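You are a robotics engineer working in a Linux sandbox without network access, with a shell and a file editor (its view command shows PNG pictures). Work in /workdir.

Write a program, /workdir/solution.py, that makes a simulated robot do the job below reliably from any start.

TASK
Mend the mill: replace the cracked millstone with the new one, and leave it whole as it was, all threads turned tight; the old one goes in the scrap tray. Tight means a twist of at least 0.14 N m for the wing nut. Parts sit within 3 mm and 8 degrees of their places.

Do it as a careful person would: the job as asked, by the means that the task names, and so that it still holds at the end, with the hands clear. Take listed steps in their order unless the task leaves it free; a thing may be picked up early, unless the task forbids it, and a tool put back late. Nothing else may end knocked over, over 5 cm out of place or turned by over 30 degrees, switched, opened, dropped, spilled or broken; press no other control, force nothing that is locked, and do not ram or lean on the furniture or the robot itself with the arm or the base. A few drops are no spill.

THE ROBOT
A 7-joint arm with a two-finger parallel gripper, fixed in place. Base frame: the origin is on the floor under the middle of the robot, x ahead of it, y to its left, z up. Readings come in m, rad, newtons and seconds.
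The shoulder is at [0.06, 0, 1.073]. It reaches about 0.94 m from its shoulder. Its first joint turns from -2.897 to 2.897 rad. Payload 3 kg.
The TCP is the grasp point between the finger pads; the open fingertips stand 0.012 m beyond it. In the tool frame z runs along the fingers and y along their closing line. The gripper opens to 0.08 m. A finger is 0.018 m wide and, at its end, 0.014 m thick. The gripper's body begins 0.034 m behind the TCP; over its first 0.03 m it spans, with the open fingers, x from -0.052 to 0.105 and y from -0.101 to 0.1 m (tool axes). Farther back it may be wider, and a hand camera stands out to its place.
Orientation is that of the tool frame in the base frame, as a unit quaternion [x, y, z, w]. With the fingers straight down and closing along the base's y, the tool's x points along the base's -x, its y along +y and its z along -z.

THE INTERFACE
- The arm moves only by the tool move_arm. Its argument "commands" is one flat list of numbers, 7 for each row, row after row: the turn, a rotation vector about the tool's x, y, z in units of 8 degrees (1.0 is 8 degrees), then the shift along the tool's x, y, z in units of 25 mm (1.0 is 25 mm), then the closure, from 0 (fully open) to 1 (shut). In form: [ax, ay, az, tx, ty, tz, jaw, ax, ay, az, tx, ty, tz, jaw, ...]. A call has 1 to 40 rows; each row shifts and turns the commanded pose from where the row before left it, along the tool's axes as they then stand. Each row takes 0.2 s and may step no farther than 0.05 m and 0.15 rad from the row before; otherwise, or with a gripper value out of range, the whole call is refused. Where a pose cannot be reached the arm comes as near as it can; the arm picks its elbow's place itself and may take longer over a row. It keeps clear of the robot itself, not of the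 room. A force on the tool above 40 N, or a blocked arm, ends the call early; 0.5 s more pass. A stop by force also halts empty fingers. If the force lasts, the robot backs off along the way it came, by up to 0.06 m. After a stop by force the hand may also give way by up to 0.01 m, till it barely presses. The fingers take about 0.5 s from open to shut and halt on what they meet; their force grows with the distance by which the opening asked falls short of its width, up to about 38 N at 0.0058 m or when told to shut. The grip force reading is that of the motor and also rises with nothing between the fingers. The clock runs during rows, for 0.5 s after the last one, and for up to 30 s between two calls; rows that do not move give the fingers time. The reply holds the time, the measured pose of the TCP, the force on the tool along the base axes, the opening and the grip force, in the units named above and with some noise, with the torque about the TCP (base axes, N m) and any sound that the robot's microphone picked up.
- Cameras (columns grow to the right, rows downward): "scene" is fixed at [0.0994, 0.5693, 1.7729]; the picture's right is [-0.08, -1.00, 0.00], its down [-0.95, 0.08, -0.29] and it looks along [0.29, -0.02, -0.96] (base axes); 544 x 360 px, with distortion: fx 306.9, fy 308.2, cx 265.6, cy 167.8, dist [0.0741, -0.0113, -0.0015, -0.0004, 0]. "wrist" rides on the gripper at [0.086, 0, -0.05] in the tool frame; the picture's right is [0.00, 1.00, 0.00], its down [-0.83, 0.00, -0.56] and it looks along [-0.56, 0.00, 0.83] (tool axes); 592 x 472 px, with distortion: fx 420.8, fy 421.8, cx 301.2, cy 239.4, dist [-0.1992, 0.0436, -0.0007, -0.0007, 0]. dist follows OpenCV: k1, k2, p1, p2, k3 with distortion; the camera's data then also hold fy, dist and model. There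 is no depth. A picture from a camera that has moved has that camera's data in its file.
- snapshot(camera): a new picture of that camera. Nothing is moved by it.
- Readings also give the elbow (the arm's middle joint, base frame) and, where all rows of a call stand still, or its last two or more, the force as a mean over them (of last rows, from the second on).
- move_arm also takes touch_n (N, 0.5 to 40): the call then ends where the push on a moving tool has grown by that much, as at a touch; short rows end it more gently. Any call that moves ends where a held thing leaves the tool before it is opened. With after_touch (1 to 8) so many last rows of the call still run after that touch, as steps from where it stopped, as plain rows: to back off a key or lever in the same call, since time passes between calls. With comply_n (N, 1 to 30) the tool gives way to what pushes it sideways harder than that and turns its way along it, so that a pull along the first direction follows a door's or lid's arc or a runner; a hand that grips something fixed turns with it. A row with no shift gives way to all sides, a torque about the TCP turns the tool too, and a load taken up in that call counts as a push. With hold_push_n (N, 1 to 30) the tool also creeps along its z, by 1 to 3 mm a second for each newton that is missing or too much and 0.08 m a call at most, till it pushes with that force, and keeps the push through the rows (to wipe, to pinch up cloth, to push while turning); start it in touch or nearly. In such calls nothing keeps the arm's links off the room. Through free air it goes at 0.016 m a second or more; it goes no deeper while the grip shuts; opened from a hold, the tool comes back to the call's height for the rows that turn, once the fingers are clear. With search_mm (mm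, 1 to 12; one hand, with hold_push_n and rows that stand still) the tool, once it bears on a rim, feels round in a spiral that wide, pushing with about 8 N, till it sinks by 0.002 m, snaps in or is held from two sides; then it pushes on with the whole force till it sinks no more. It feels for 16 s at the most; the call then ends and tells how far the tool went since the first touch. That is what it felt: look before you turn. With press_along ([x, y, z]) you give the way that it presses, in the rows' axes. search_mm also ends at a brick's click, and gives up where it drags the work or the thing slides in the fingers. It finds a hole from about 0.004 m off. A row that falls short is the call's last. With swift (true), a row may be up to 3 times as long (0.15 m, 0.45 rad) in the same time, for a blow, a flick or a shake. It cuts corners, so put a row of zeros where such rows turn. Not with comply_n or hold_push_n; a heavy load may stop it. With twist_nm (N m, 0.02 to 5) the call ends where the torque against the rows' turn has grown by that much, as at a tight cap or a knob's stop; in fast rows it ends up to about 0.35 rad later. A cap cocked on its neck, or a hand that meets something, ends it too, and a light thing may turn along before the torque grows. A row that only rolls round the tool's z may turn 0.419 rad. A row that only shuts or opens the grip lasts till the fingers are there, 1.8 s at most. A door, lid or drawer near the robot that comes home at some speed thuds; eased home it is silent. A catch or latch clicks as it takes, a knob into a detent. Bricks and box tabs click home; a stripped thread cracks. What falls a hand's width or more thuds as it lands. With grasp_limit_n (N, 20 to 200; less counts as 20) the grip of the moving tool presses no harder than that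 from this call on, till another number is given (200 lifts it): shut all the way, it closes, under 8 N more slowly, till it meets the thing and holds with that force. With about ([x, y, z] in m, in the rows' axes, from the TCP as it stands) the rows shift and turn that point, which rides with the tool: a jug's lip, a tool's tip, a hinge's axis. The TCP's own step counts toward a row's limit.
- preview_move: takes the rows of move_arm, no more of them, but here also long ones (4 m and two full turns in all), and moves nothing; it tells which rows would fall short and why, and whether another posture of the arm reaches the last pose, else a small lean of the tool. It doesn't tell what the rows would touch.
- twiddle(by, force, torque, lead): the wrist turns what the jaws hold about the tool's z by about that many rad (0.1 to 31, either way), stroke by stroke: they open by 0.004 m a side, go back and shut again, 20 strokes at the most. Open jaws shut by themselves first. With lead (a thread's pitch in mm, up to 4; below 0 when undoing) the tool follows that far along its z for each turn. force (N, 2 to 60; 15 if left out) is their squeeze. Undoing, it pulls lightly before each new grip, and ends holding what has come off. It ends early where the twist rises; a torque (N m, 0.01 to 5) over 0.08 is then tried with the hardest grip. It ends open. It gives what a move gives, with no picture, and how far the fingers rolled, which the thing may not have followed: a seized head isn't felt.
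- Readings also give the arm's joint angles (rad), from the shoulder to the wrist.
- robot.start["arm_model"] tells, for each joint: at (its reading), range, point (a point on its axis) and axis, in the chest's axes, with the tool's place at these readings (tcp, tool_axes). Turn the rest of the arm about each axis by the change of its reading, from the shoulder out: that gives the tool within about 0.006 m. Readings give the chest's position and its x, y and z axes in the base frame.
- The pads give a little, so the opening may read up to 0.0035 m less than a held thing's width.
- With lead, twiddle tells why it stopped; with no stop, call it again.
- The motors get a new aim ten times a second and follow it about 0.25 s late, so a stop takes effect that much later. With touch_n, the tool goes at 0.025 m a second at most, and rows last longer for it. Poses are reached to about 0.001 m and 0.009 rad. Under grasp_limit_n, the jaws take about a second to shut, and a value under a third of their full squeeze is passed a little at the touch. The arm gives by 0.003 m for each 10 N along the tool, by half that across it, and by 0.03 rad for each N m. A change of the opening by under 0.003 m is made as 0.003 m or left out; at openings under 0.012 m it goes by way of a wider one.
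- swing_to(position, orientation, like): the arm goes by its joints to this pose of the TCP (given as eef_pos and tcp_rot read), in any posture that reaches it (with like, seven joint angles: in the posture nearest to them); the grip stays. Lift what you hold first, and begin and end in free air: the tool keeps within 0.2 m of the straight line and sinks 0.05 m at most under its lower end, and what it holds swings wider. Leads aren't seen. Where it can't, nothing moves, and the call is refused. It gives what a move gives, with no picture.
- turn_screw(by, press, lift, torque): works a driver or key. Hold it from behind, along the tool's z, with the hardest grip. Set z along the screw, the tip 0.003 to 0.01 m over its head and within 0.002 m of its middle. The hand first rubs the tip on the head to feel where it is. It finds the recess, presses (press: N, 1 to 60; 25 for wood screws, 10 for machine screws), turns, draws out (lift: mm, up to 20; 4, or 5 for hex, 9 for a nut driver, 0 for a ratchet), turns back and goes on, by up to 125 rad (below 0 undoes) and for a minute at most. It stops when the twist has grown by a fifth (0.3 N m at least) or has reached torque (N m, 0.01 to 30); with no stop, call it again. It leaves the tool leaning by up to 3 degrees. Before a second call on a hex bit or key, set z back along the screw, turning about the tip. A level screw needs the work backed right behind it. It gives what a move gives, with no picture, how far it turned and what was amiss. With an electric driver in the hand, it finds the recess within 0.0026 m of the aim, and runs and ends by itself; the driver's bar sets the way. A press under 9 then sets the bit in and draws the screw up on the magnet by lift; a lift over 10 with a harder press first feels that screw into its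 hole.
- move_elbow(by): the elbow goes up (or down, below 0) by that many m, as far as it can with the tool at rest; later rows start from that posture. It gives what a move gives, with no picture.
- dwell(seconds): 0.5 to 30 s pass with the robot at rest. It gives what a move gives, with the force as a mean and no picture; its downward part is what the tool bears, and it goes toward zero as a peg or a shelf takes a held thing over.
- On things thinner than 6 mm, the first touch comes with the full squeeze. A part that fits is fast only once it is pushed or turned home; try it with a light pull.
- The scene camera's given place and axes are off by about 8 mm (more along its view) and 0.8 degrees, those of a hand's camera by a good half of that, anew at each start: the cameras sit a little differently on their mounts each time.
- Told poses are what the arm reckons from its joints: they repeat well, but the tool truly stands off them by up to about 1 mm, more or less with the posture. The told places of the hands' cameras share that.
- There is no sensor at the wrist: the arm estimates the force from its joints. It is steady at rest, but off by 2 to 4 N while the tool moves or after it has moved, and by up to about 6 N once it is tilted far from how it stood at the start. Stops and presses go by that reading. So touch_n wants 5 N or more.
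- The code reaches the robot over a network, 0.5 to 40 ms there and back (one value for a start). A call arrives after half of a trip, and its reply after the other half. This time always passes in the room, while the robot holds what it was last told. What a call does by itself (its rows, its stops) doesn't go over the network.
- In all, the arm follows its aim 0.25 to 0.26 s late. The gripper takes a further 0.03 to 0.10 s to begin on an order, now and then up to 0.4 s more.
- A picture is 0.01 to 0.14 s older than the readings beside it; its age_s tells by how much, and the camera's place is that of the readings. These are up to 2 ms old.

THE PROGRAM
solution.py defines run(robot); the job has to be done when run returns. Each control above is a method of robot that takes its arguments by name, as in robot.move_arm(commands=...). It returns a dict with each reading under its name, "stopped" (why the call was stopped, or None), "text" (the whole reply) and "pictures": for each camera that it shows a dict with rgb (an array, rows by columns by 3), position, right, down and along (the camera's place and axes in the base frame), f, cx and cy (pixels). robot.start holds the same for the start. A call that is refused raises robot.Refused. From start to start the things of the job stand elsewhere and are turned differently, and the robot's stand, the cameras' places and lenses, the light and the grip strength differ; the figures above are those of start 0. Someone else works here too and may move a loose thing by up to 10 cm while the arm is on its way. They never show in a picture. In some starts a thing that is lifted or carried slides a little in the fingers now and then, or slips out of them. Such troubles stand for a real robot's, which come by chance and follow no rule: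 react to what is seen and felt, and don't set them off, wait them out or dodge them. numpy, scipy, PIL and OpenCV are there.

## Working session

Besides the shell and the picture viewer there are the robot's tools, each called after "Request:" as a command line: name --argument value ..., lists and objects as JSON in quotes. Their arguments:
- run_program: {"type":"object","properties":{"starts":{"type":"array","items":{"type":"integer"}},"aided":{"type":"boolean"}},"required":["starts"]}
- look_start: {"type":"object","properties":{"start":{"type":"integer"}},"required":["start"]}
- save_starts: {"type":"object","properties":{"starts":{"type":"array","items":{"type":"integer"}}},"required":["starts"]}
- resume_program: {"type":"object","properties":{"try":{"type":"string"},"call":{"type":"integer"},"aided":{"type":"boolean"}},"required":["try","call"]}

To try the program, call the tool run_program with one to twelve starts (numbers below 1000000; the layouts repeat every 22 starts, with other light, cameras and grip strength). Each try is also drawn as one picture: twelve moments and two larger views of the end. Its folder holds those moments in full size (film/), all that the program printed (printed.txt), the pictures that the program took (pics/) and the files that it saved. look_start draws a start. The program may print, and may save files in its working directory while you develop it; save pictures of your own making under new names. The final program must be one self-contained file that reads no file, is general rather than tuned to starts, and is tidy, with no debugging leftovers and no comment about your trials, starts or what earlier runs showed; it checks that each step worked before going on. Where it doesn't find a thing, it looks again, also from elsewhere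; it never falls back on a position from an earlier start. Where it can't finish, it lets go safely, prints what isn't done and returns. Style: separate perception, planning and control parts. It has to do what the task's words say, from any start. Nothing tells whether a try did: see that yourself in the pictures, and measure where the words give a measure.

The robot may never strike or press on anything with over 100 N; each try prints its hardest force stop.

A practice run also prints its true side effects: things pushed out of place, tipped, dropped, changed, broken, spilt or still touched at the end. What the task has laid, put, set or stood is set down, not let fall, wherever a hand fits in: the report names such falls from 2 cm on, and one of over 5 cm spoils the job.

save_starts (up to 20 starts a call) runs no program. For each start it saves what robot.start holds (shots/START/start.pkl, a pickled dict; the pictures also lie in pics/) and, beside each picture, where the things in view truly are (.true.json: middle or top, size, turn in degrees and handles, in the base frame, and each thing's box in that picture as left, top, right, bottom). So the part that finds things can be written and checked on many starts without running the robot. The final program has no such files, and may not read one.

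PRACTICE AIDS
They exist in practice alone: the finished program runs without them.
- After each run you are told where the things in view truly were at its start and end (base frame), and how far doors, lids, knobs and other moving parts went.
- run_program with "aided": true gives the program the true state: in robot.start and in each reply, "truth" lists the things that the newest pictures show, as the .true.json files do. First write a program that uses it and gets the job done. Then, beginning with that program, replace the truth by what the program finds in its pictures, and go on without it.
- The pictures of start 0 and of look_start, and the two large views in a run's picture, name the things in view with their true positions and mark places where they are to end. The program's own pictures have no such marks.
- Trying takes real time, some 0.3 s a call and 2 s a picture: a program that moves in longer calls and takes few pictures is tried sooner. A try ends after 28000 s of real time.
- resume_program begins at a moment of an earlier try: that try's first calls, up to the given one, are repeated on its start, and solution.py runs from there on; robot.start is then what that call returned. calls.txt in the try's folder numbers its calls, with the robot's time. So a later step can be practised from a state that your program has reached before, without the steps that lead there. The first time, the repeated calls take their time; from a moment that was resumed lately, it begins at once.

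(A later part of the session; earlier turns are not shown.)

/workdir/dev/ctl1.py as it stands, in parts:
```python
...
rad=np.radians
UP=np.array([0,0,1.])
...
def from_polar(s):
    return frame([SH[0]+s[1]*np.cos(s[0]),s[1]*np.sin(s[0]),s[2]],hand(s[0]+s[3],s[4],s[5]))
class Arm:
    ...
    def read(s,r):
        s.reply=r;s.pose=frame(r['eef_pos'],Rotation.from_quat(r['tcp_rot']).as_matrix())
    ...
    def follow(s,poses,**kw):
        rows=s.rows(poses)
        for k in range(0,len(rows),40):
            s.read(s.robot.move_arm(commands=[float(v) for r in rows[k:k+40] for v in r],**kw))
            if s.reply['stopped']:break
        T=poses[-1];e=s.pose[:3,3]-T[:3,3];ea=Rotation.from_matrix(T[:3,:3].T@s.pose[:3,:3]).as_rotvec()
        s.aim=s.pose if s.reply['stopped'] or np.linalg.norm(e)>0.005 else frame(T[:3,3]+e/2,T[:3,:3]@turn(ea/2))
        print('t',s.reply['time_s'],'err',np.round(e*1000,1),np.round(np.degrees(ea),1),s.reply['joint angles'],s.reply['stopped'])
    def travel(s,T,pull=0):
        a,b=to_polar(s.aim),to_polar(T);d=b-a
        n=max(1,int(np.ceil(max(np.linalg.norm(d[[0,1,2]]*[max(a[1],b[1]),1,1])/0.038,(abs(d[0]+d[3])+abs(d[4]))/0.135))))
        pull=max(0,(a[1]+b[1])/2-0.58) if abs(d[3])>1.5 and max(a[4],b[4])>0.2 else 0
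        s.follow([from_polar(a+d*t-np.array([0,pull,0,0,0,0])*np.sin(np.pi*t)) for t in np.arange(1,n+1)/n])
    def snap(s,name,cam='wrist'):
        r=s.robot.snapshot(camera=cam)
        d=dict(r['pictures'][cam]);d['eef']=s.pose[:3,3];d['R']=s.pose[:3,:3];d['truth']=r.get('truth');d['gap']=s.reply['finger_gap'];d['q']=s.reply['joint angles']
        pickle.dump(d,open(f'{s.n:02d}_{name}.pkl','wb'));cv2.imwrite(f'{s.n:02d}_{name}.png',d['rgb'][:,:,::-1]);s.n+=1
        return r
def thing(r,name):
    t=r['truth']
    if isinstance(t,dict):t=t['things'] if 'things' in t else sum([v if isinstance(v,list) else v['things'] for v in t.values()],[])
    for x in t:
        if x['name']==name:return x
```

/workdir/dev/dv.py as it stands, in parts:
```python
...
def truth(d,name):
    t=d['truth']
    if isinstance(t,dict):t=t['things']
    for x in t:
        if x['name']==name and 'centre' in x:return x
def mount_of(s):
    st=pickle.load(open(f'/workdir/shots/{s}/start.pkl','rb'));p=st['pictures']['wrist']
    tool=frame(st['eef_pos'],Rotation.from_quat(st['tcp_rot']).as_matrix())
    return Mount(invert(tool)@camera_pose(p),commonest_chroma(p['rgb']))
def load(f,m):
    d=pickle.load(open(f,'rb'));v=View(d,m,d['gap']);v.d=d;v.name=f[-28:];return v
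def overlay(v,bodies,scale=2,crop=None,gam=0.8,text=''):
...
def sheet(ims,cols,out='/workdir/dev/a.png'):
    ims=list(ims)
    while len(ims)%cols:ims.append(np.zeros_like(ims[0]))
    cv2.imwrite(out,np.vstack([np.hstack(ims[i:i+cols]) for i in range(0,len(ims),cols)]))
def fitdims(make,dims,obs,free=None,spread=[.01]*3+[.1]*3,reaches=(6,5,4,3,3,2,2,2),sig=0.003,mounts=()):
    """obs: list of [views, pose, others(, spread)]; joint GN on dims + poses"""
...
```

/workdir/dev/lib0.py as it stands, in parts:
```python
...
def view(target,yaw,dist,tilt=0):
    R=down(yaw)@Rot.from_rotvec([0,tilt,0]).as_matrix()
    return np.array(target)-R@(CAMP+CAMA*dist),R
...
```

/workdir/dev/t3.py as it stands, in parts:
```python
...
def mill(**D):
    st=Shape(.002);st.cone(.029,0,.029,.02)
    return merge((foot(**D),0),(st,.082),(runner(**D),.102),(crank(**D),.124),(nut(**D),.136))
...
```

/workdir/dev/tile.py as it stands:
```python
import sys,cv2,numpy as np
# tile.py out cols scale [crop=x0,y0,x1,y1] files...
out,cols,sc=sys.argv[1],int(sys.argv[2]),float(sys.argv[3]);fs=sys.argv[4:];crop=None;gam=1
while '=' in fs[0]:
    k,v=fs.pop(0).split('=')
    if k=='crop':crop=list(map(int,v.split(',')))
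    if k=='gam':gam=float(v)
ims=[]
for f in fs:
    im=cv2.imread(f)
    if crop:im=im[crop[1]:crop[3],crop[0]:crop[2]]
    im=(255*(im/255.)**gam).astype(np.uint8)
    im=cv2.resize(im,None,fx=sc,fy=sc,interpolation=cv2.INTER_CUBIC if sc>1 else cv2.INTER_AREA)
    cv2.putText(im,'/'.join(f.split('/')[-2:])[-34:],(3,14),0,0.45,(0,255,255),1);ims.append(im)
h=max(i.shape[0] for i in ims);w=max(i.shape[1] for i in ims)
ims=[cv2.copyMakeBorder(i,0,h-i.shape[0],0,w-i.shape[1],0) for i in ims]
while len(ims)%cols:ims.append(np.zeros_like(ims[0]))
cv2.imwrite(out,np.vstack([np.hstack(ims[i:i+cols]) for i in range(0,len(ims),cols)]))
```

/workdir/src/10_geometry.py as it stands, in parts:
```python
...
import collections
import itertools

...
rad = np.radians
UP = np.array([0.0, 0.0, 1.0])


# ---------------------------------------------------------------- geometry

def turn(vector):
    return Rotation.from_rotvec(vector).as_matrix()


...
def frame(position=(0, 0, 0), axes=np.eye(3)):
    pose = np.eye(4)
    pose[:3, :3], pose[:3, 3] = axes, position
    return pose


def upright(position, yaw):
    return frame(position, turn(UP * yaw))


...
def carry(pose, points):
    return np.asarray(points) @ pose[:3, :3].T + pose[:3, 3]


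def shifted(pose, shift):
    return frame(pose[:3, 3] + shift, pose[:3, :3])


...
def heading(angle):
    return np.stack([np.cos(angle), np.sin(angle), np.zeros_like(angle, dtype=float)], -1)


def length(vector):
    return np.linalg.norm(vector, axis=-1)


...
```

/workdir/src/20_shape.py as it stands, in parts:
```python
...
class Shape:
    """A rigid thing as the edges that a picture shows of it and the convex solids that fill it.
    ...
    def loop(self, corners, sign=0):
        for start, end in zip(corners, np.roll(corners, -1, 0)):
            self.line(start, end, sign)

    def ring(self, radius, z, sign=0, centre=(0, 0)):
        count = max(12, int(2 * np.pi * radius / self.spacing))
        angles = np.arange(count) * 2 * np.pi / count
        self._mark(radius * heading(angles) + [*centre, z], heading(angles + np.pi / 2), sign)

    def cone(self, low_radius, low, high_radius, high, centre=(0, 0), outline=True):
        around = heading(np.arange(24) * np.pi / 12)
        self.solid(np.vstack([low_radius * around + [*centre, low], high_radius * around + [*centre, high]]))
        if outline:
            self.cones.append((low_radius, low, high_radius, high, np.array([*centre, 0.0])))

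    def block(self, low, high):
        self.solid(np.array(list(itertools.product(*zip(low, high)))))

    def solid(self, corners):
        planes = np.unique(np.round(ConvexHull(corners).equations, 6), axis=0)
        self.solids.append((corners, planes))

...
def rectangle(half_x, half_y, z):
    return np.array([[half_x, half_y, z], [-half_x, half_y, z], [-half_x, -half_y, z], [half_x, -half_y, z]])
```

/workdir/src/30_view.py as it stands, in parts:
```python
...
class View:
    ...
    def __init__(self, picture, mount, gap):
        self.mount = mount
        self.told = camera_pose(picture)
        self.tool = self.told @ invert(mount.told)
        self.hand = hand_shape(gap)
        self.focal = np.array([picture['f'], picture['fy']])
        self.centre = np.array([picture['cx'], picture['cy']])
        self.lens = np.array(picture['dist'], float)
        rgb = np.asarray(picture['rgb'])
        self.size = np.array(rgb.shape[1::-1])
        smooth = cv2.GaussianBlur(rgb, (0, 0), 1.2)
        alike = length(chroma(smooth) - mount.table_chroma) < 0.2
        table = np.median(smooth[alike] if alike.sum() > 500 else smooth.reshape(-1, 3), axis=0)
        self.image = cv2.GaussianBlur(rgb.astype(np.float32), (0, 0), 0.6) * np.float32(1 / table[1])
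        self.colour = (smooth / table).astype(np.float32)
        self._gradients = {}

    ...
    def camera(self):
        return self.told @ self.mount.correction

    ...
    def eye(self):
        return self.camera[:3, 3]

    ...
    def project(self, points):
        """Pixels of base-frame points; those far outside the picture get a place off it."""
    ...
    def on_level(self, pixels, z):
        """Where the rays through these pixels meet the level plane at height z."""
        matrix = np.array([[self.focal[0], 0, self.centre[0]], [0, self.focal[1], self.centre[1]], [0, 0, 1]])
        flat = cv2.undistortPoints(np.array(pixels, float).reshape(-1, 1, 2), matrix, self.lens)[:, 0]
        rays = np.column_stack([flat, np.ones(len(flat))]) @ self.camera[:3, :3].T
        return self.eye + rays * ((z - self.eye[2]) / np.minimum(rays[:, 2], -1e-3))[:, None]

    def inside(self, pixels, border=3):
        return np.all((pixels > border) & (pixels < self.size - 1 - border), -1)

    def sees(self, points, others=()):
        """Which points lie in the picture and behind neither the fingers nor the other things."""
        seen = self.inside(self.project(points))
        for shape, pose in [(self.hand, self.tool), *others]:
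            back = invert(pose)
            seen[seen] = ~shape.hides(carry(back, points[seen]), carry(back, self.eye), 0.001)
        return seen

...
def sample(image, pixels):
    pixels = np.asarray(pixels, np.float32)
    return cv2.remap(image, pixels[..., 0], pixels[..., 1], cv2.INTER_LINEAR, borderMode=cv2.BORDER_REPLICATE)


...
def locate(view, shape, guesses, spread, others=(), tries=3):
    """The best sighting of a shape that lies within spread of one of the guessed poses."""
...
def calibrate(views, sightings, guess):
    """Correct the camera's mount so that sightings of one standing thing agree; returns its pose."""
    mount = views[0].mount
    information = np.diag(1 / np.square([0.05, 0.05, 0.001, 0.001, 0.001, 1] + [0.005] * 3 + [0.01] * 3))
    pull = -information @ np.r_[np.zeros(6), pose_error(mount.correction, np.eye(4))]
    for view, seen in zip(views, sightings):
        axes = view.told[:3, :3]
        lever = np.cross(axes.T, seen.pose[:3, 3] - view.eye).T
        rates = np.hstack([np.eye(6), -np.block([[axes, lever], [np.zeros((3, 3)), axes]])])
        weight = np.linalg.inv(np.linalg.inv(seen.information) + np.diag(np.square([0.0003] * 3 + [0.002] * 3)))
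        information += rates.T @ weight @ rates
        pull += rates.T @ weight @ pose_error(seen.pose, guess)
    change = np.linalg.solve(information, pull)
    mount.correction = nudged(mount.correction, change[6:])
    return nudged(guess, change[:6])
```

View /workdir/dev/a.png

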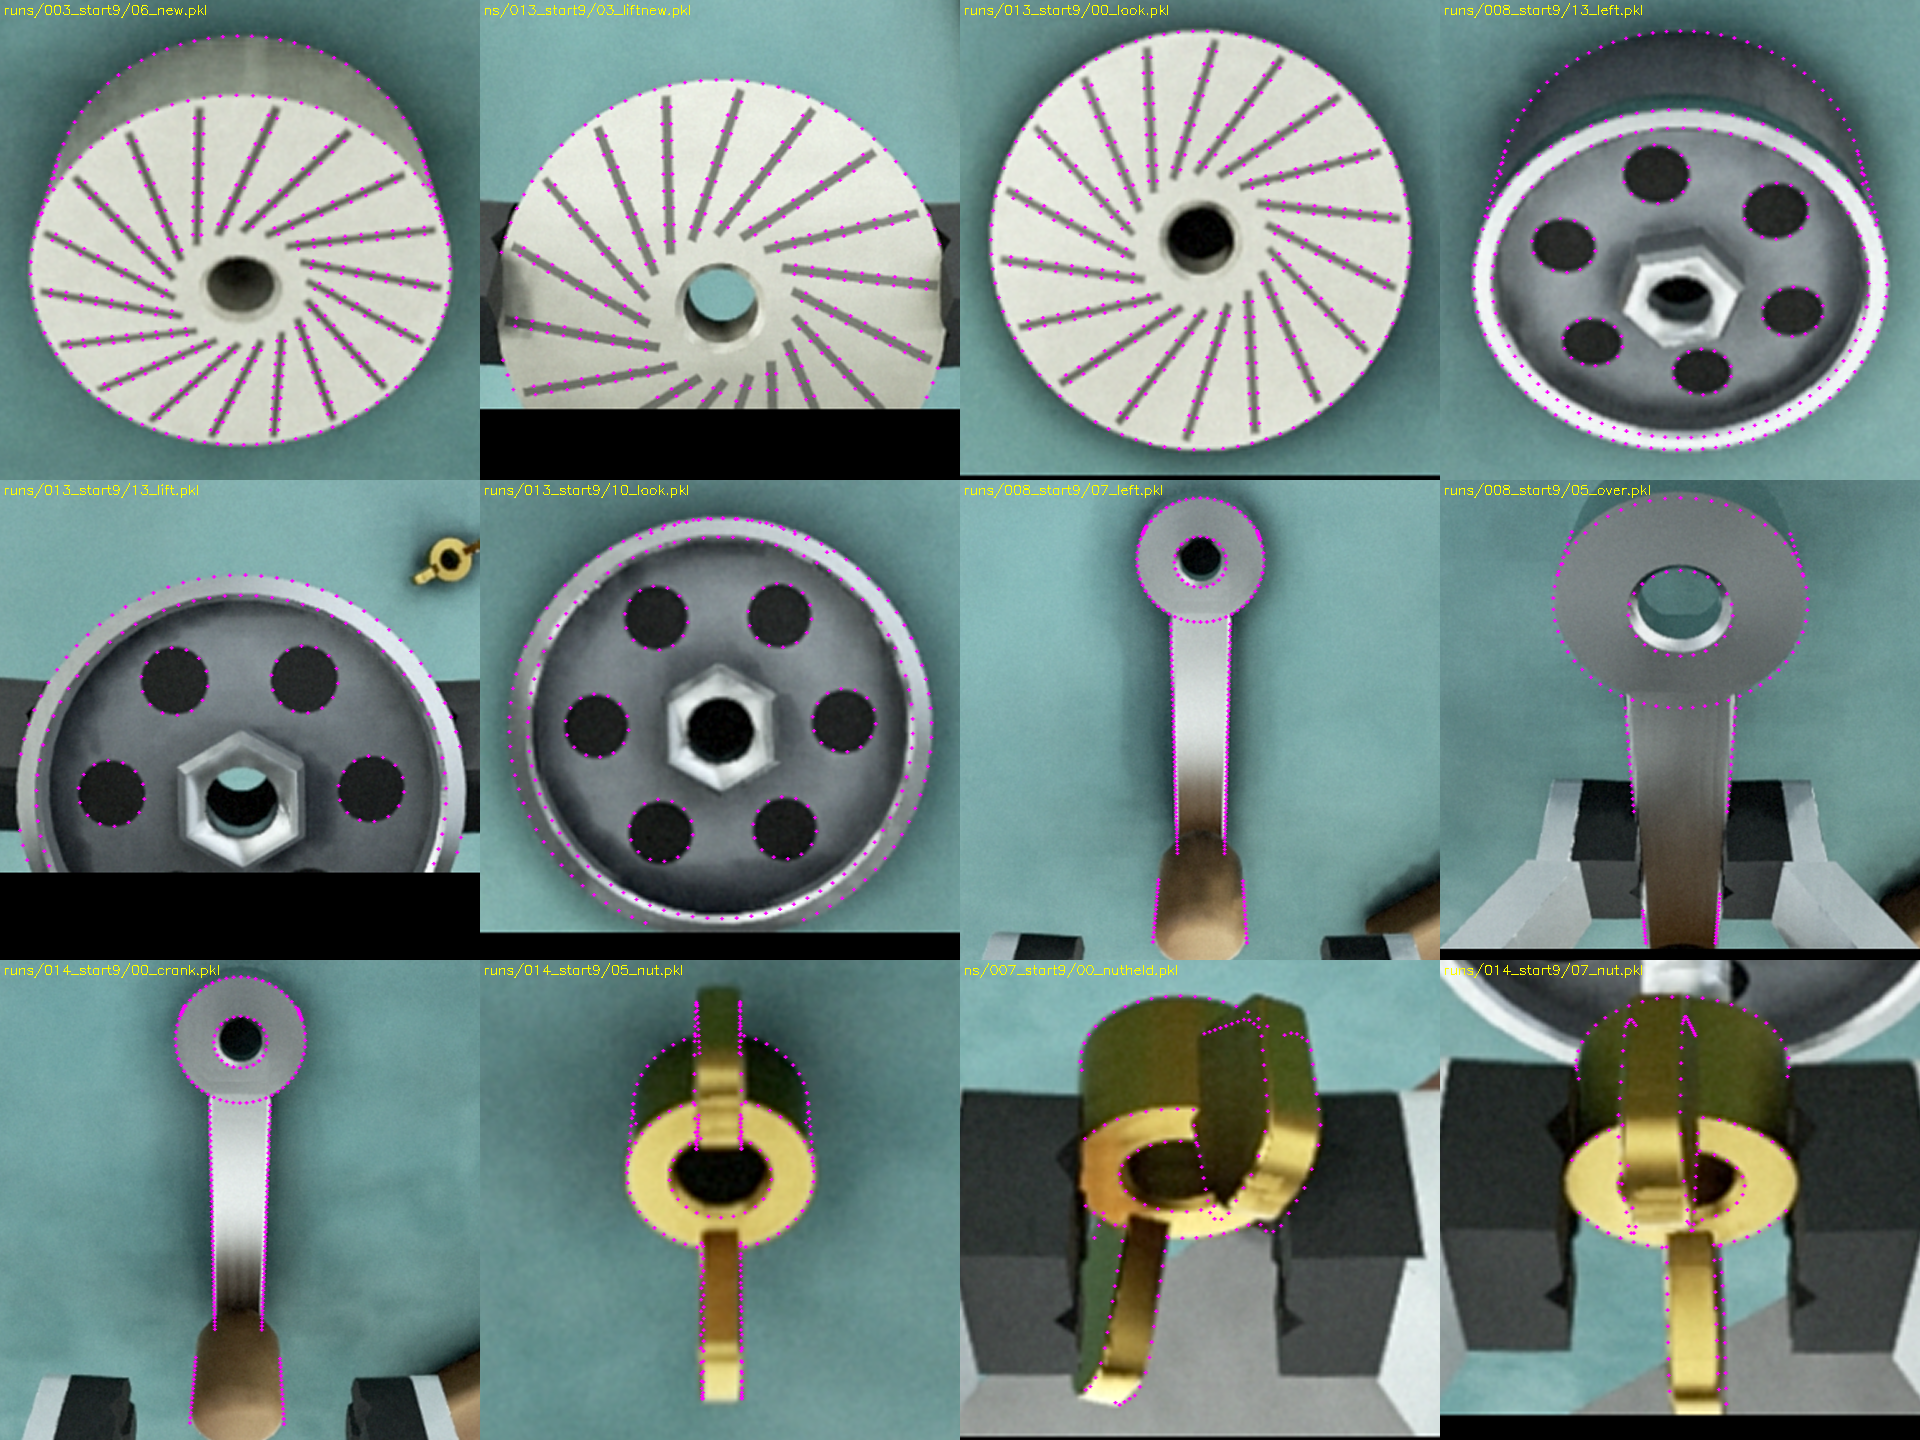

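```bash
cd /workdir; cat > dev/t5.py <<'E'
exec(open('/workdir/dev/dv.py').read());exec(open('/workdir/dev/pm.py').read())
D,C=pickle.load(open('dev/cal2.pkl','rb'))
def M(s):
    m=mount_of(s);m.correction=C[s][0];return m
def rect(v,o,ax,ay,half,px=600,g2=0.005):
    g=np.linspace(-half,half,px);X=o+g[None,:,None]*ax-g[:,None,None]*ay
    im=sample(v.d['rgb'],v.project(X))[:,:,::-1];im=(255*(im/255.)**0.7).astype('u1')
    for k in np.arange(-20,21)*g2:
        c=int((k+half)/2/half*(px-1))
        for k2 in np.arange(-20,21)*g2:cv2.circle(im,(c,int((k2+half)/2/half*(px-1))),3 if abs(k)<1e-6 or abs(k2)<1e-6 else 1,(255,0,255),-1)
    return im
m=M(9);T=C[9][1];ex,ey=T[:3,0],T[:3,1];o=T[:3,3];ims=[]
v=load('runs/003_start9/05_millside.pkl',m);ims.append(rect(v,o+UP*0.136+ey*0.002*np.sign((v.eye-o)@ey),ex,UP,0.03))
print([ (f,truth(pickle.load(open(f,'rb')),'mill crank')) for f in glob.glob('runs/014_start9/05*.pkl')+glob.glob('runs/014_start9/19*.pkl')])
v=load('runs/009_start9/07_left.pkl',m);t=truth(v.d,'mill crank');R=turn(UP*rad(t['yaw']));P=frame(np.array(t['centre'])-R@[.0415,0,.024],R);ims.append(rect(v,carry(P,[.04,0,0]),R[:,0],UP,0.06))
def tray(ox=.0745,oy=.0595,oz=.024,ix=.072,iy=.057,iz=.025,lx=.073,ly=.058):
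    s=Shape(.004);s.loop(rectangle(ox,oy,oz));s.loop(rectangle(ix,iy,iz));s.loop(rectangle(lx,ly,0.001));s.solid(np.vstack([rectangle(lx,ly,0),rectangle(ox,oy,oz)]));return s
def leaf(w=.21,y0=-.096,z0=.001,y1=.036,z1=.264):
    s=Shape(.006);c=np.array([[-w,y0,z0],[w,y0,z0],[w,y1,z1],[-w,y1,z1]]);s.loop(c);return s
obs=[];ob2=[]
for s,f in ((0,'03'),(3,'05'),(3,'02'),(12,'05'),(18,'05'),(18,'00'),(12,'00'),(16,'05'),(7,'02')):
    v=load(glob.glob(f'runs/016_start{s}/{f}*.pkl')[0],M(s));t=truth(v.d,'scrap tray')
    if t:obs.append([[v],upright([*t['centre'][:2],.74],rad(t['yaw'])),[],[.002,.002,1e-4,1e-4,1e-4,.02]])
import inspect
def defs(f):return {k:p.default for k,p in inspect.signature(f).parameters.items()}
TD=fitdims(tray,defs(tray),obs)
ims+=[overlay(o[0][0],[(tray(**TD),o[1])],crop=600) for o in obs[1:3]]
v=load('runs/003_start9/00_board.pkl',m);t=truth(v.d,'seed mill leaflet');print(t)
ob2=[[[v],upright([*t['centre'][:2],.74],rad(t['yaw'])),[],[.0005,.0005,1e-4,1e-4,1e-4,.01]]]
for s,f in ((12,'02'),(12,'00'),(18,'03'),(0,'02')):
    v=load(glob.glob(f'runs/016_start{s}/{f}*.pkl')[0],M(s));t=truth(v.d,'seed mill leaflet')
    if t:ob2.append([[v],upright([*t['centre'][:2],.74],rad(t['yaw'])),[],[.0005,.0005,1e-4,1e-4,1e-4,.01]])
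LD=fitdims(leaf,defs(leaf),ob2,reaches=(12,10,8,6,4,3,2),sig=.01)
ims+=[cv2.copyMakeBorder(overlay(o[0][0],[(leaf(**LD),o[1])],scale=1),0,128,0,8,0) for o in ob2[:2]]
sheet(ims,3)
E
export OMP_NUM_THREADS=1 OPENBLAS_NUM_THREADS=1; time python dev/t5.py
```

```text
[('runs/014_start9/05_nut.pkl', {'name': 'mill crank', 'centre': [0.708, -0.13, 0.753], 'size': [0.111, 0.029, 0.048], 'yaw': 178.0, 'tilt': 91, 'foot_top_z': [0.737, 0.77]}), ('runs/014_start9/19_n.pkl', {'name': 'mill crank', 'centre': [0.708, -0.13, 0.753], 'size': [0.111, 0.029, 0.048], 'yaw': 178.0, 'tilt': 91, 'foot_top_z': [0.737, 0.77]})]
ox=0.07347(0.18) oy=0.05963(0.16) oz=0.02407(0.58) ix=0.07348(0.18) iy=0.05779(0.18) iz=0.02409(0.59) lx=0.07459(0.49) ly=0.05909(0.29)
{'name': 'seed mill leaflet', 'centre': [0.961, 0.162, 0.873], 'size': [0.42, 0.193, 0.265], 'yaw': -79.0, 'tilt': 0, 'foot_top_z': [0.74, 1.005]}
w=0.21146(0.69) y0=-0.09496(0.88) z0=0.00220(1.19) y1=0.05518(1.87) z1=0.26470(0.84)
real	0m0.978s
user	0m0.861s
sys	0m0.128s
```

View /workdir/dev/a.png

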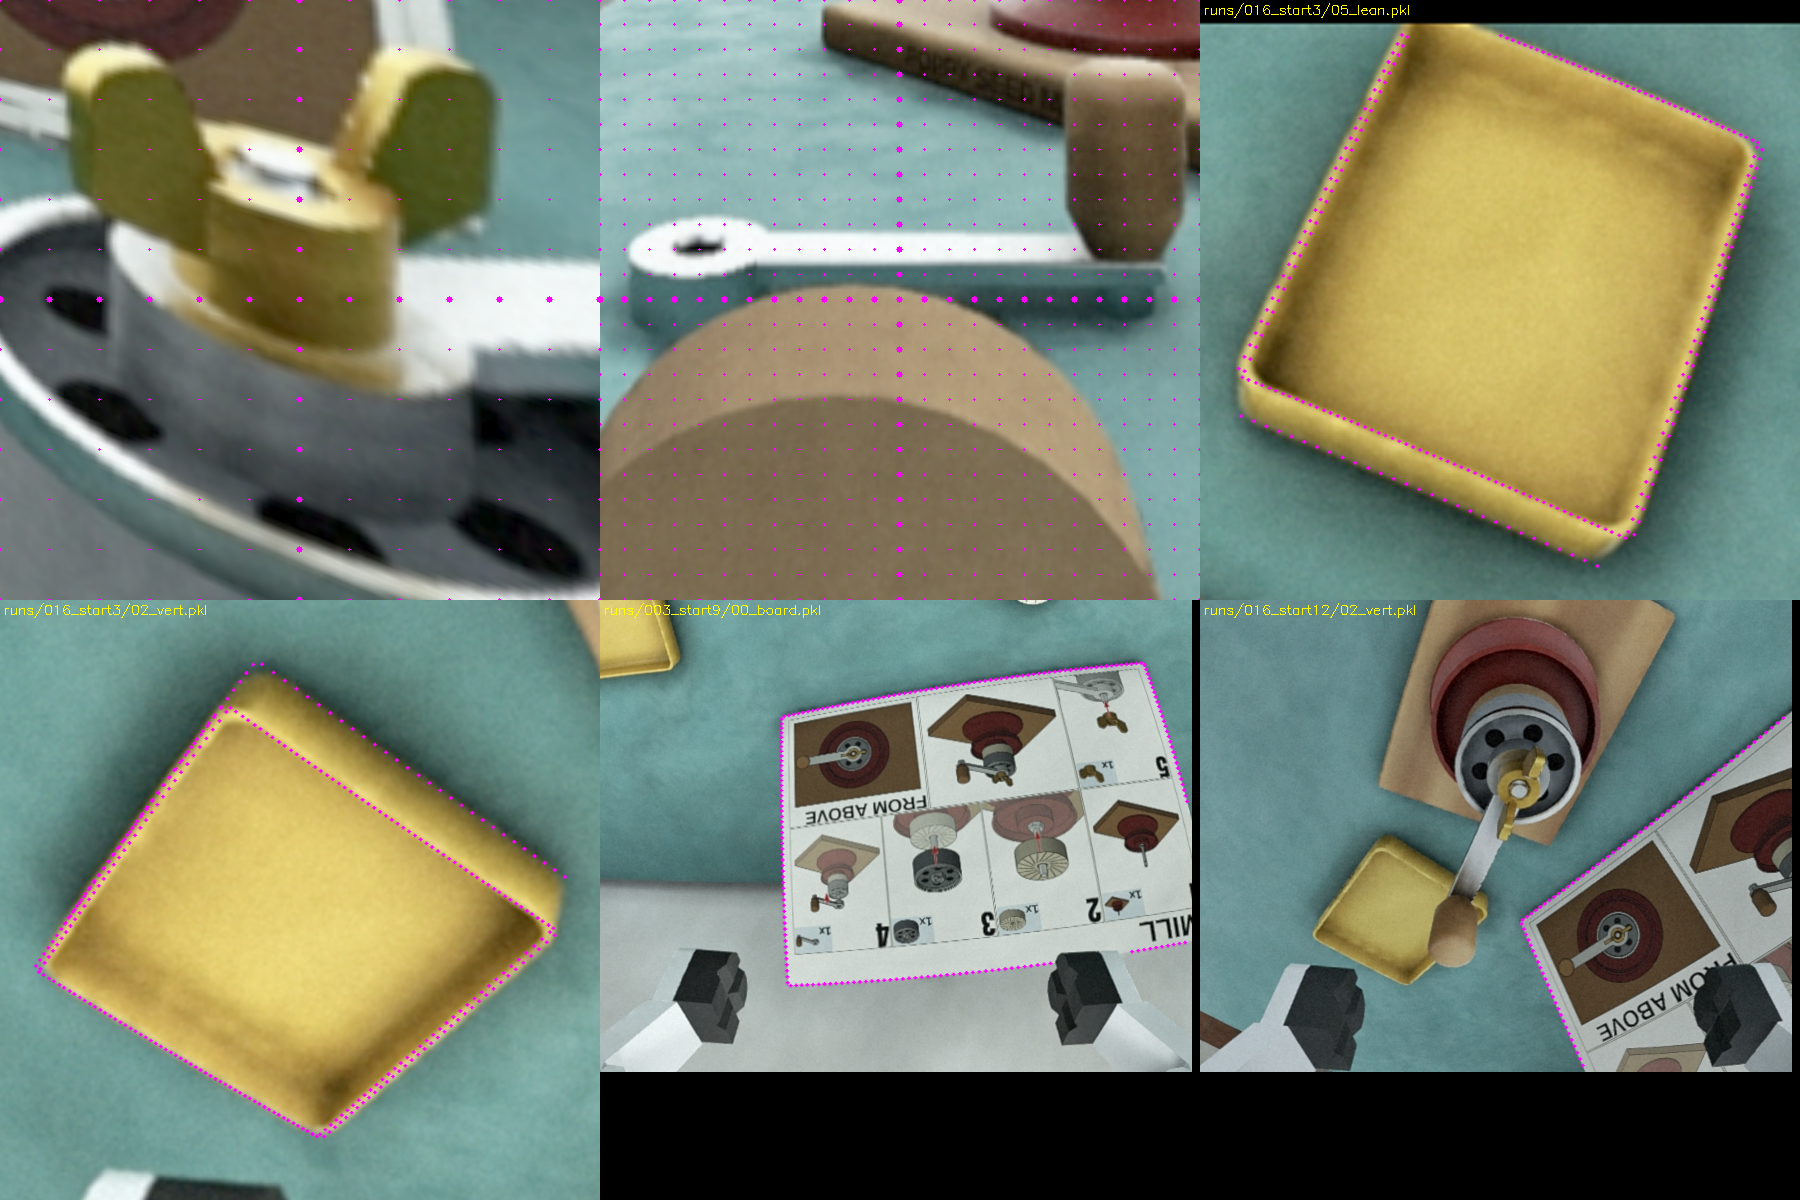

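```bash
cd /workdir; cat > src/25_parts.py <<'E'
def foot_shape():
    shape = Shape(0.004)
    shape.block([-0.0997, -0.0746, 0], [0.0997, 0.0746, 0.016])
    shape.loop(rectangle(0.0997, 0.0746, 0.0155), 1)
    shape.cone(0.0578, 0.022, 0.024, 0.040, outline=False)
    shape.ring(0.0578, 0.022, -1)
    shape.cone(0.044, 0.058, 0.0488, 0.0735, outline=False)
    shape.ring(0.0488, 0.0735)
    shape.ring(0.0457, 0.0735, -1)
    shape.cone(0.021, 0.030, 0.021, 0.082, outline=False)
    shape.ring(0.021, 0.082, 1)
    shape.cone(0.004, 0.087, 0.004, SPINDLE_TIP - 0.001)
    shape.ring(0.003, SPINDLE_TIP, 1)
    return shape


def stone_shape(grooved):
    shape = Shape(0.002)
    shape.cone(0.0288, 0, 0.0288, 0.02)
    shape.ring(0.0288, 0)
    shape.ring(0.0288, 0.02)
    if grooved:
        for angle in rad(np.arange(-1.7, 358, 20)):
            for y, sign in ((0.0066, 1), (0.0055, -1)):
                shape.line(*carry(upright(0.02 * UP, angle), [[0.0075, y, 0], [0.026, y, 0]]), sign)
    return shape


def runner_shape():
    shape = Shape(0.002)
    shape.cone(0.029, 0, 0.029, 0.022)
    shape.cone(0.009, 0.022, 0.009, 0.028, outline=False)
    shape.ring(0.029, 0)
    shape.ring(0.029, 0.026)
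    shape.ring(0.0261, 0.026, -1)
    for angle in rad(np.arange(0, 360, 60)):
        shape.ring(0.0044, 0.0218, -1, 0.0174 * heading(angle)[:2])
    return shape


def crank_shape():
    shape, knob = Shape(0.0015), (0.0857, 0)
    shape.cone(0.014, 0, 0.014, 0.0118)
    shape.ring(0.014, 0)
    shape.ring(0.014, 0.0118)
    shape.ring(0.0058, 0.0118)
    shape.block([0, -0.007, 0.0075], [0.093, 0.007, 0.0115])
    for y in (-0.007, 0.007):
        shape.line([0.014, y, 0.0113], [0.08, y, 0.0113])
    shape.cone(0.0055, 0, 0.0055, 0.0075, knob, outline=False)
    shape.cone(0.0065, 0.0115, 0.0117, 0.021, knob)
    shape.cone(0.0117, 0.021, 0.0117, 0.044, knob)
    shape.cone(0.0117, 0.044, 0.008, 0.048, knob, outline=False)
    return shape


def nut_shape():
    shape = Shape(0.0012)
    shape.cone(0.009, 0, 0.009, 0.012)
    shape.ring(0.009, 0)
    shape.ring(0.009, 0.012)
    shape.ring(0.0049, 0.012, -1)
    wing = 0.001 * np.array([[7.2, 12], [10.8, 22], [13.5, 24.2], [18.4, 23.6], [20.6, 21], [20.4, 12], [18, 9], [9, 4.5]])
    for side in (-1, 1):
        faces = [np.array([[side * x, y, z] for x, z in wing]) for y in (-0.00195, 0.00195)]
        shape.solid(np.vstack(faces))
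        for face in faces:
            for start, end in zip(face, face[1:]):
                shape.line(start, end)
    return shape


def tray_shape():
    shape = Shape(0.005)
    shape.block([-0.075, -0.06, 0], [0.075, 0.06, 0.004])
    for side in (-1, 1):
        shape.block([side * 0.072, -0.06, 0], [side * 0.075, 0.06, 0.025])
        shape.block([-0.075, side * 0.057, 0], [0.075, side * 0.06, 0.025])
    shape.loop(rectangle(0.0746, 0.0596, 0.0246))
    shape.loop(rectangle(0.0746, 0.0596, 0.001))
    return shape


def leaflet_shape():
    """The sheet leans back from the middle of its lower edge, toward y."""
    shape = Shape(0.008)
    sheet = np.array([[-0.211, 0, 0.002], [0.211, 0, 0.002], [0.211, 0.15, 0.265], [-0.211, 0.15, 0.265]])
    shape.solid(np.vstack([sheet, [[-0.211, 0.19, 0], [0.211, 0.19, 0]]]))
    shape.loop(sheet)
    return shape


@functools.lru_cache(maxsize=None)
def finger_shape(gap):
    shape = Shape(0.002)
    for side in (-1, 1):
        tip = [[x, side * (gap / 2 + y), z] for x in (-0.009, 0.009) for y in (0, 0.0145) for z in (-0.007, 0.011)]
        root = [[x, side * (gap / 2 + y), -0.034] for x in (-0.011, 0.011) for y in (0.010, 0.027)]
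        shape.solid(np.array(tip))
        shape.solid(np.array(tip[::2] + root))
    return shape


def palm_shape():
    shape = Shape(0.01)
    shape.solid(np.vstack([rectangle(0.022, 0.102, -0.034), rectangle(0.032, 0.104, -0.06), rectangle(0.032, 0.104, -0.1)]))
    shape.cone(0.053, -0.25, 0.053, -0.06)
    shape.block([0.03, -0.022, -0.085], [0.106, 0.022, -0.034])
    return shape


PALM = palm_shape()


class Thing:
    """Something on the table: what is known of its kind, and its pose once it has been seen.

    colour is the one by which it is spotted; that colour covers about area (m^2) around spot.
    symmetry is the turn about its axis after which it looks the same, seat its height on the mill.
    """

    def __init__(self, name, shape, colour, area, spot, symmetry, seat=None, lying=()):
        self.name, self.shape, self.colour, self.area = name, shape, colour, area
        self.spot, self.symmetry, self.seat = np.array(spot, float), rad(symmetry), seat
        self.rests = [np.eye(4)]
        for roll in rad(lying):
            axes = turn([roll, 0, 0])
            self.rests.append(frame(-UP * (shape.corners() @ axes[2]).min(), axes))
        self.pose = None

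    @property
    def position(self):
        return self.pose[:3, 3]

    @property
    def middle(self):
        return carry(self.pose, self.spot)


E
python - <<'E'
s=open('/workdir/src/10_geometry.py').read()
s=s.replace('import itertools','import functools\nimport itertools').replace("UP = np.array([0.0, 0.0, 1.0])\n","""UP = np.array([0.0, 0.0, 1.0])

TABLE = 0.74            # height of the table top; heights on the mill count from it
SPINDLE_TIP = 0.150
THREAD_TOP = 0.144      # the nut's underside stands this high where its thread takes
PITCH = 0.00125
SHOULDER = np.array([0.06, 0.0, 0.0])
""")
open('/workdir/src/10_geometry.py','w').write(s)
s=open('/workdir/src/30_view.py').read()
s=s.replace("self.hand = hand_shape(gap)","self.fingers = finger_shape(round(gap, 3))").replace("(self.hand, self.tool)","(self.fingers, self.tool)")
s=s.replace("[0.005] * 3 + [0.01] * 3))\n    pull","[0.005, 0.005, 0.008] + [0.01] * 3))\n    pull")
s=s.replace('''    def inside(self''','''    def mask(self, colour):
        """The pixels of a colour, judged against that of the table."""
        red, green, blue = np.moveaxis(self.colour + 0.04, -1, 0)
        warm, cold = red / green, blue / green
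        return {'table': (warm < 1.22) & (np.abs(cold - 1) < 0.2),
                'red': warm > 2.8,
                'tan': (warm > 1.6) & (warm < 2.6) & (cold > 0.5) & (cold < 0.82),
                'yellow': (warm < 2.4) & (cold < 0.56),
                'grey': (warm > 1.25) & (warm < 1.9) & (cold > 0.8),
                'white': (warm > 1.25) & (warm < 1.9) & (cold > 0.76) & (green > 0.75)}[colour]

    def covered(self, bodies):
        """The pixels that the fingers and these bodies take up."""
        cover = np.zeros(self.size[::-1], np.uint8)
        for shape, pose in [(self.fingers, self.tool), *bodies]:
            for corners, _ in shape.solids:
                points = carry(pose, corners)
                points = (points[:, None] + (points - points[:, None]) * np.linspace(0, 0.5, 4)[:, None, None, None])
                points = points[(points - self.eye) @ self.camera[:3, 2] > 0.01]
                if len(points):
                    cv2.fillConvexPoly(cover, cv2.convexHull(self.project(points).astype(np.int32)), 1)
        return cv2.dilate(cover, np.ones((9, 9))) > 0

    def shows(self, colour, points):
        """Which points lie in the picture on pixels of a colour."""
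        pixels = self.project(points)
        inside = self.inside(pixels)
        columns, rows = (pixels * inside[..., None]).round().astype(int).T
        return inside & self.mask(colour)[rows, columns].T

    def inside(self''')
open('/workdir/src/30_view.py','w').write(s)
E
cat > src/35_find.py <<'E'
def spot(view, thing, bodies, table):
    """Places of patches that have the thing's colour and about its size, the likeliest first."""
    mask = (view.mask(thing.colour) & ~view.covered(bodies)).astype(np.uint8)
    mask = cv2.morphologyEx(cv2.morphologyEx(mask, cv2.MORPH_OPEN, np.ones((3, 3))), cv2.MORPH_CLOSE, np.ones((5, 5)))
    ground = view.mask('table') | view.mask('tan') | view.mask('yellow')
    found = []
    for outline in cv2.findContours(mask, cv2.RETR_EXTERNAL, cv2.CHAIN_APPROX_NONE)[0]:
        if len(outline) < 12:
            continue
        flat = cv2.convexHull(view.on_level(outline[:, 0], table + thing.spot[2])[:, :2].astype(np.float32))
        moments = cv2.moments(flat)
        if not thing.area / 5 < moments['m00'] < thing.area * 5:
            continue
        place = np.array([moments['m10'] / moments['m00'], moments['m01'] / moments['m00'], table + thing.spot[2]])
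        patch = cv2.fillConvexPoly(np.zeros_like(mask), cv2.convexHull(outline), 1)
        around = cv2.dilate(patch, np.ones((19, 19))) > cv2.dilate(patch, np.ones((11, 11)))
        if around.any() and ground[around].mean() > 0.35 and length((place - SHOULDER)[:2]) < 1.0:
            found.append((abs(np.log(moments['m00'] / thing.area)) - ground[around].mean(), place))
    return [place for _, place in sorted(found, key=lambda entry: entry[0])]


def recognise(view, thing, place, floor, bodies, spread=0.006):
    """The best sighting of a thing that rests somehow on a level floor, at a place from spot."""
    sightings = []
    for rest in thing.rests:
        period = thing.symmetry if rest[2, 2] > 0.9 else 2 * np.pi
        guesses = []
        for yaw in np.arange(0, period - 1e-6, rad(10)):
            pose = upright(floor * UP, yaw) @ rest
            middle = carry(pose, thing.spot)
            guesses.append(shifted(pose, view.on_level(view.project(place), middle[2])[0] - middle))
        sightings.append(locate(view, thing.shape, guesses, [spread, spread, 0.003, 0.03, 0.03, 0.15], bodies, 4))
    return max(sightings, key=lambda seen: seen.quality)


def find_leaflet(view, shape, table):
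    """Sightings of the leaflet, from straight borders between the table and something white."""
    cell, size = 0.004, 400
    corner = view.on_level([view.centre], table)[0] - [cell * size / 2, cell * size / 2, 0]
    grid = corner + cell * np.stack([*np.meshgrid(np.arange(size), np.arange(size)), np.zeros((size, size))], -1)
    white = view.shows('grey', grid) & ~view.shows_fingers(grid)
    border = white & (cv2.dilate(view.shows('table', grid).astype(np.uint8), np.ones((5, 5))) > 0)
    lines = cv2.HoughLinesP(border.astype(np.uint8), 1, rad(0.5), 25, minLineLength=0.12 / cell, maxLineGap=0.1 / cell)
    guesses = []
    for line in [] if lines is None else lines[:10]:
        first, last = grid[line[0, 1], line[0, 0]], grid[line[0, 3], line[0, 2]]
        if np.cross(last - first, first - view.eye)[2] < 0:
            first, last = last, first
        run = (last - first) / length(last - first)
        guesses += [upright(middle, np.arctan2(run[1], run[0])) for middle in (first + 0.211 * run, last - 0.211 * run)]
    return [locate(view, shape, [guess], [0.008, 0.008, 0.001, 0.003, 0.003, 0.05], tries=1) for guess in guesses]


E
python - <<'E'
s=open('/workdir/src/30_view.py').read()
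s=s.replace('''    def shows(self, colour, points):
        """Which points lie in the picture on pixels of a colour."""''','''    def shows(self, mask, points):
        """Which points lie in the picture on the pixels of a mask."""''').replace("self.mask(colour)[rows, columns].T","mask[rows, columns].T")
open('/workdir/src/30_view.py','w').write(s)
s=open('/workdir/src/35_find.py').read()
s=s.replace("view.shows('grey', grid) & ~view.shows_fingers(grid)","view.shows(view.mask('grey') & ~view.covered([]), grid)").replace("view.shows('table', grid)","view.shows(view.mask('table'), grid)")
open('/workdir/src/35_find.py','w').write(s)
E
cat dev/ctl1.py > solution.py; cat >> solution.py <<'E'
def run(robot):
    a=Arm(robot)
    p=robot.start['pictures']['scene'];c=p['position']+p['along']*(0.74-p['position'][2])/p['along'][2];az=np.arctan2(c[1],c[0]-.06)
    a.log=print;import builtins
    for d in (-35,0,35):
        a.travel(from_polar([az+rad(d),0.42,1.2,np.pi,rad(4),0]));r1=a.snap('survey')
E
sed -i "s/        print('t',s.reply/        if 0:print('t',s.reply/" solution.py
```

```text
(no output)
```

Request:
run_program --starts '[1,2,4,7,12,16]' --aided true

```text
start 1: the program ran to its end; ended at 8 s after 6 calls; force stops 0; side effects: none; picture: runs/017_start1/film.png
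truly, at the start (base frame, m): seed mill foot middle [0.588, 0.545, 0.815], turned -70.0 degrees; new millstone middle [0.417, 0.471, 0.75], turned 19.0 degrees; runner stone middle [0.588, 0.545, 0.856], turned -70.0 degrees; mill crank middle [0.603, 0.506, 0.887], turned -70.0 degrees; wing nut middle [0.588, 0.545, 0.888], turned -70.0 degrees; cracked millstone middle [0.588, 0.545, 0.832], turned -70.0 degrees; scrap tray top [0.785, 0.375, 0.744], turned -45.0 degrees
truly, at the end (base frame, m): seed mill foot middle [0.588, 0.545, 0.815], turned -70.0 degrees; new millstone middle [0.417, 0.471, 0.75], turned 19.0 degrees; runner stone middle [0.588, 0.545, 0.856], turned -70.0 degrees; mill crank middle [0.603, 0.506, 0.887], turned -70.0 degrees; wing nut middle [0.588, 0.545, 0.888], turned -70.0 degrees; cracked millstone middle [0.588, 0.545, 0.832], turned -70.0 degrees; scrap tray top [0.785, 0.375, 0.744], turned -45.0 degrees

start 2: the program ran to its end; ended at 7 s after 6 calls; force stops 0; side effects: none; picture: runs/017_start2/film.png
truly, at the start (base frame, m): seed mill foot middle [0.691, -0.045, 0.815], turned -23.0 degrees; new millstone middle [0.6, 0.109, 0.75], turned 90.0 degrees; runner stone middle [0.691, -0.045, 0.856], turned -23.0 degrees; mill crank middle [0.73, -0.061, 0.887], turned -23.0 degrees; wing nut middle [0.691, -0.045, 0.888], turned -23.0 degrees; cracked millstone middle [0.691, -0.045, 0.832], turned -23.0 degrees; scrap tray top [0.67, -0.34, 0.744], turned -90.0 degrees
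truly, at the end (base frame, m): seed mill foot middle [0.691, -0.045, 0.815], turned -23.0 degrees; new millstone middle [0.6, 0.109, 0.75], turned 90.0 degrees; runner stone middle [0.691, -0.045, 0.856], turned -23.0 degrees; mill crank middle [0.73, -0.061, 0.887], turned -23.0 degrees; wing nut middle [0.691, -0.045, 0.888], turned -23.0 degrees; cracked millstone middle [0.691, -0.045, 0.832], turned -23.0 degrees; scrap tray top [0.67, -0.34, 0.744], turned -90.0 degrees

start 4: the program ran to its end; ended at 6 s after 6 calls; force stops 0; side effects: none; picture: runs/017_start4/film.png
truly, at the start (base frame, m): seed mill foot middle [0.454, 0.696, 0.815], turned -26.0 degrees; new millstone middle [0.52, 0.505, 0.75], turned -23.0 degrees; runner stone middle [0.454, 0.696, 0.856], turned -26.0 degrees; mill crank middle [0.491, 0.678, 0.887], turned -26.0 degrees; wing nut middle [0.454, 0.696, 0.888], turned -26.0 degrees; cracked millstone middle [0.454, 0.696, 0.832], turned -26.0 degrees; scrap tray top [0.749, 0.34, 0.744], turned -45.0 degrees
truly, at the end (base frame, m): seed mill foot middle [0.454, 0.696, 0.815], turned -26.0 degrees; new millstone middle [0.52, 0.505, 0.75], turned -23.0 degrees; runner stone middle [0.454, 0.696, 0.856], turned -26.0 degrees; mill crank middle [0.491, 0.678, 0.887], turned -26.0 degrees; wing nut middle [0.454, 0.696, 0.888], turned -26.0 degrees; cracked millstone middle [0.454, 0.696, 0.832], turned -26.0 degrees; scrap tray top [0.749, 0.34, 0.744], turned -45.0 degrees

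start 7: the program ran to its end; ended at 8 s after 6 calls; force stops 0; side effects: none; picture: runs/017_start7/film.png
truly, at the start (base frame, m): seed mill foot middle [0.659, -0.001, 0.815], turned -128.0 degrees; new millstone middle [0.853, 0.245, 0.75], turned 55.0 degrees; runner stone middle [0.659, -0.001, 0.856], turned -128.0 degrees; mill crank middle [0.634, -0.034, 0.887], turned -128.0 degrees; wing nut middle [0.659, -0.001, 0.888], turned -128.0 degrees; cracked millstone middle [0.659, -0.001, 0.832], turned -128.0 degrees; scrap tray top [0.77, -0.24, 0.744], turned -90.0 degrees
truly, at the end (base frame, m): seed mill foot middle [0.659, -0.001, 0.815], turned -128.0 degrees; new millstone middle [0.853, 0.245, 0.75], turned 55.0 degrees; runner stone middle [0.659, -0.001, 0.856], turned -128.0 degrees; mill crank middle [0.634, -0.034, 0.887], turned -128.0 degrees; wing nut middle [0.659, -0.001, 0.888], turned -128.0 degrees; cracked millstone middle [0.659, -0.001, 0.832], turned -128.0 degrees; scrap tray top [0.77, -0.24, 0.744], turned -90.0 degrees

start 12: the program ran to its end; ended at 8 s after 6 calls; force stops 0; side effects: none; picture: runs/017_start12/film.png
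truly, at the start (base frame, m): seed mill foot middle [0.624, -0.007, 0.815], turned -73.0 degrees; new millstone middle [0.58, 0.202, 0.75], turned 64.0 degrees; runner stone middle [0.624, -0.007, 0.856], turned -73.0 degrees; mill crank middle [0.637, -0.047, 0.887], turned -73.0 degrees; wing nut middle [0.624, -0.007, 0.888], turned -73.0 degrees; cracked millstone middle [0.624, -0.007, 0.832], turned -73.0 degrees; scrap tray top [0.67, -0.24, 0.744], turned -90.0 degrees
truly, at the end (base frame, m): seed mill foot middle [0.624, -0.007, 0.815], turned -73.0 degrees; new millstone middle [0.58, 0.202, 0.75], turned 64.0 degrees; runner stone middle [0.624, -0.007, 0.856], turned -73.0 degrees; mill crank middle [0.637, -0.047, 0.887], turned -73.0 degrees; wing nut middle [0.624, -0.007, 0.888], turned -73.0 degrees; cracked millstone middle [0.624, -0.007, 0.832], turned -73.0 degrees; scrap tray top [0.67, -0.24, 0.744], turned -90.0 degrees

start 16: the program ran to its end; ended at 6 s after 6 calls; force stops 0; side effects: none; picture: runs/017_start16/film.png
truly, at the start (base frame, m): seed mill foot middle [0.551, 0.527, 0.815], turned -69.0 degrees; new millstone middle [0.304, 0.677, 0.75], turned 20.0 degrees; runner stone middle [0.551, 0.527, 0.856], turned -69.0 degrees; mill crank middle [0.566, 0.488, 0.887], turned -69.0 degrees; wing nut middle [0.551, 0.527, 0.888], turned -69.0 degrees; cracked millstone middle [0.551, 0.527, 0.832], turned -69.0 degrees; scrap tray top [0.75, 0.339, 0.744], turned -45.0 degrees
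truly, at the end (base frame, m): seed mill foot middle [0.551, 0.527, 0.815], turned -69.0 degrees; new millstone middle [0.304, 0.677, 0.75], turned 20.0 degrees; runner stone middle [0.551, 0.527, 0.856], turned -69.0 degrees; mill crank middle [0.566, 0.488, 0.887], turned -69.0 degrees; wing nut middle [0.551, 0.527, 0.888], turned -69.0 degrees; cracked millstone middle [0.551, 0.527, 0.832], turned -69.0 degrees; scrap tray top [0.75, 0.339, 0.744], turned -45.0 degrees
```

```bash
cd /workdir; python dev/tile.py dev/a.png 6 0.55 runs/017*/0*.png
```

```text
(no output)
```

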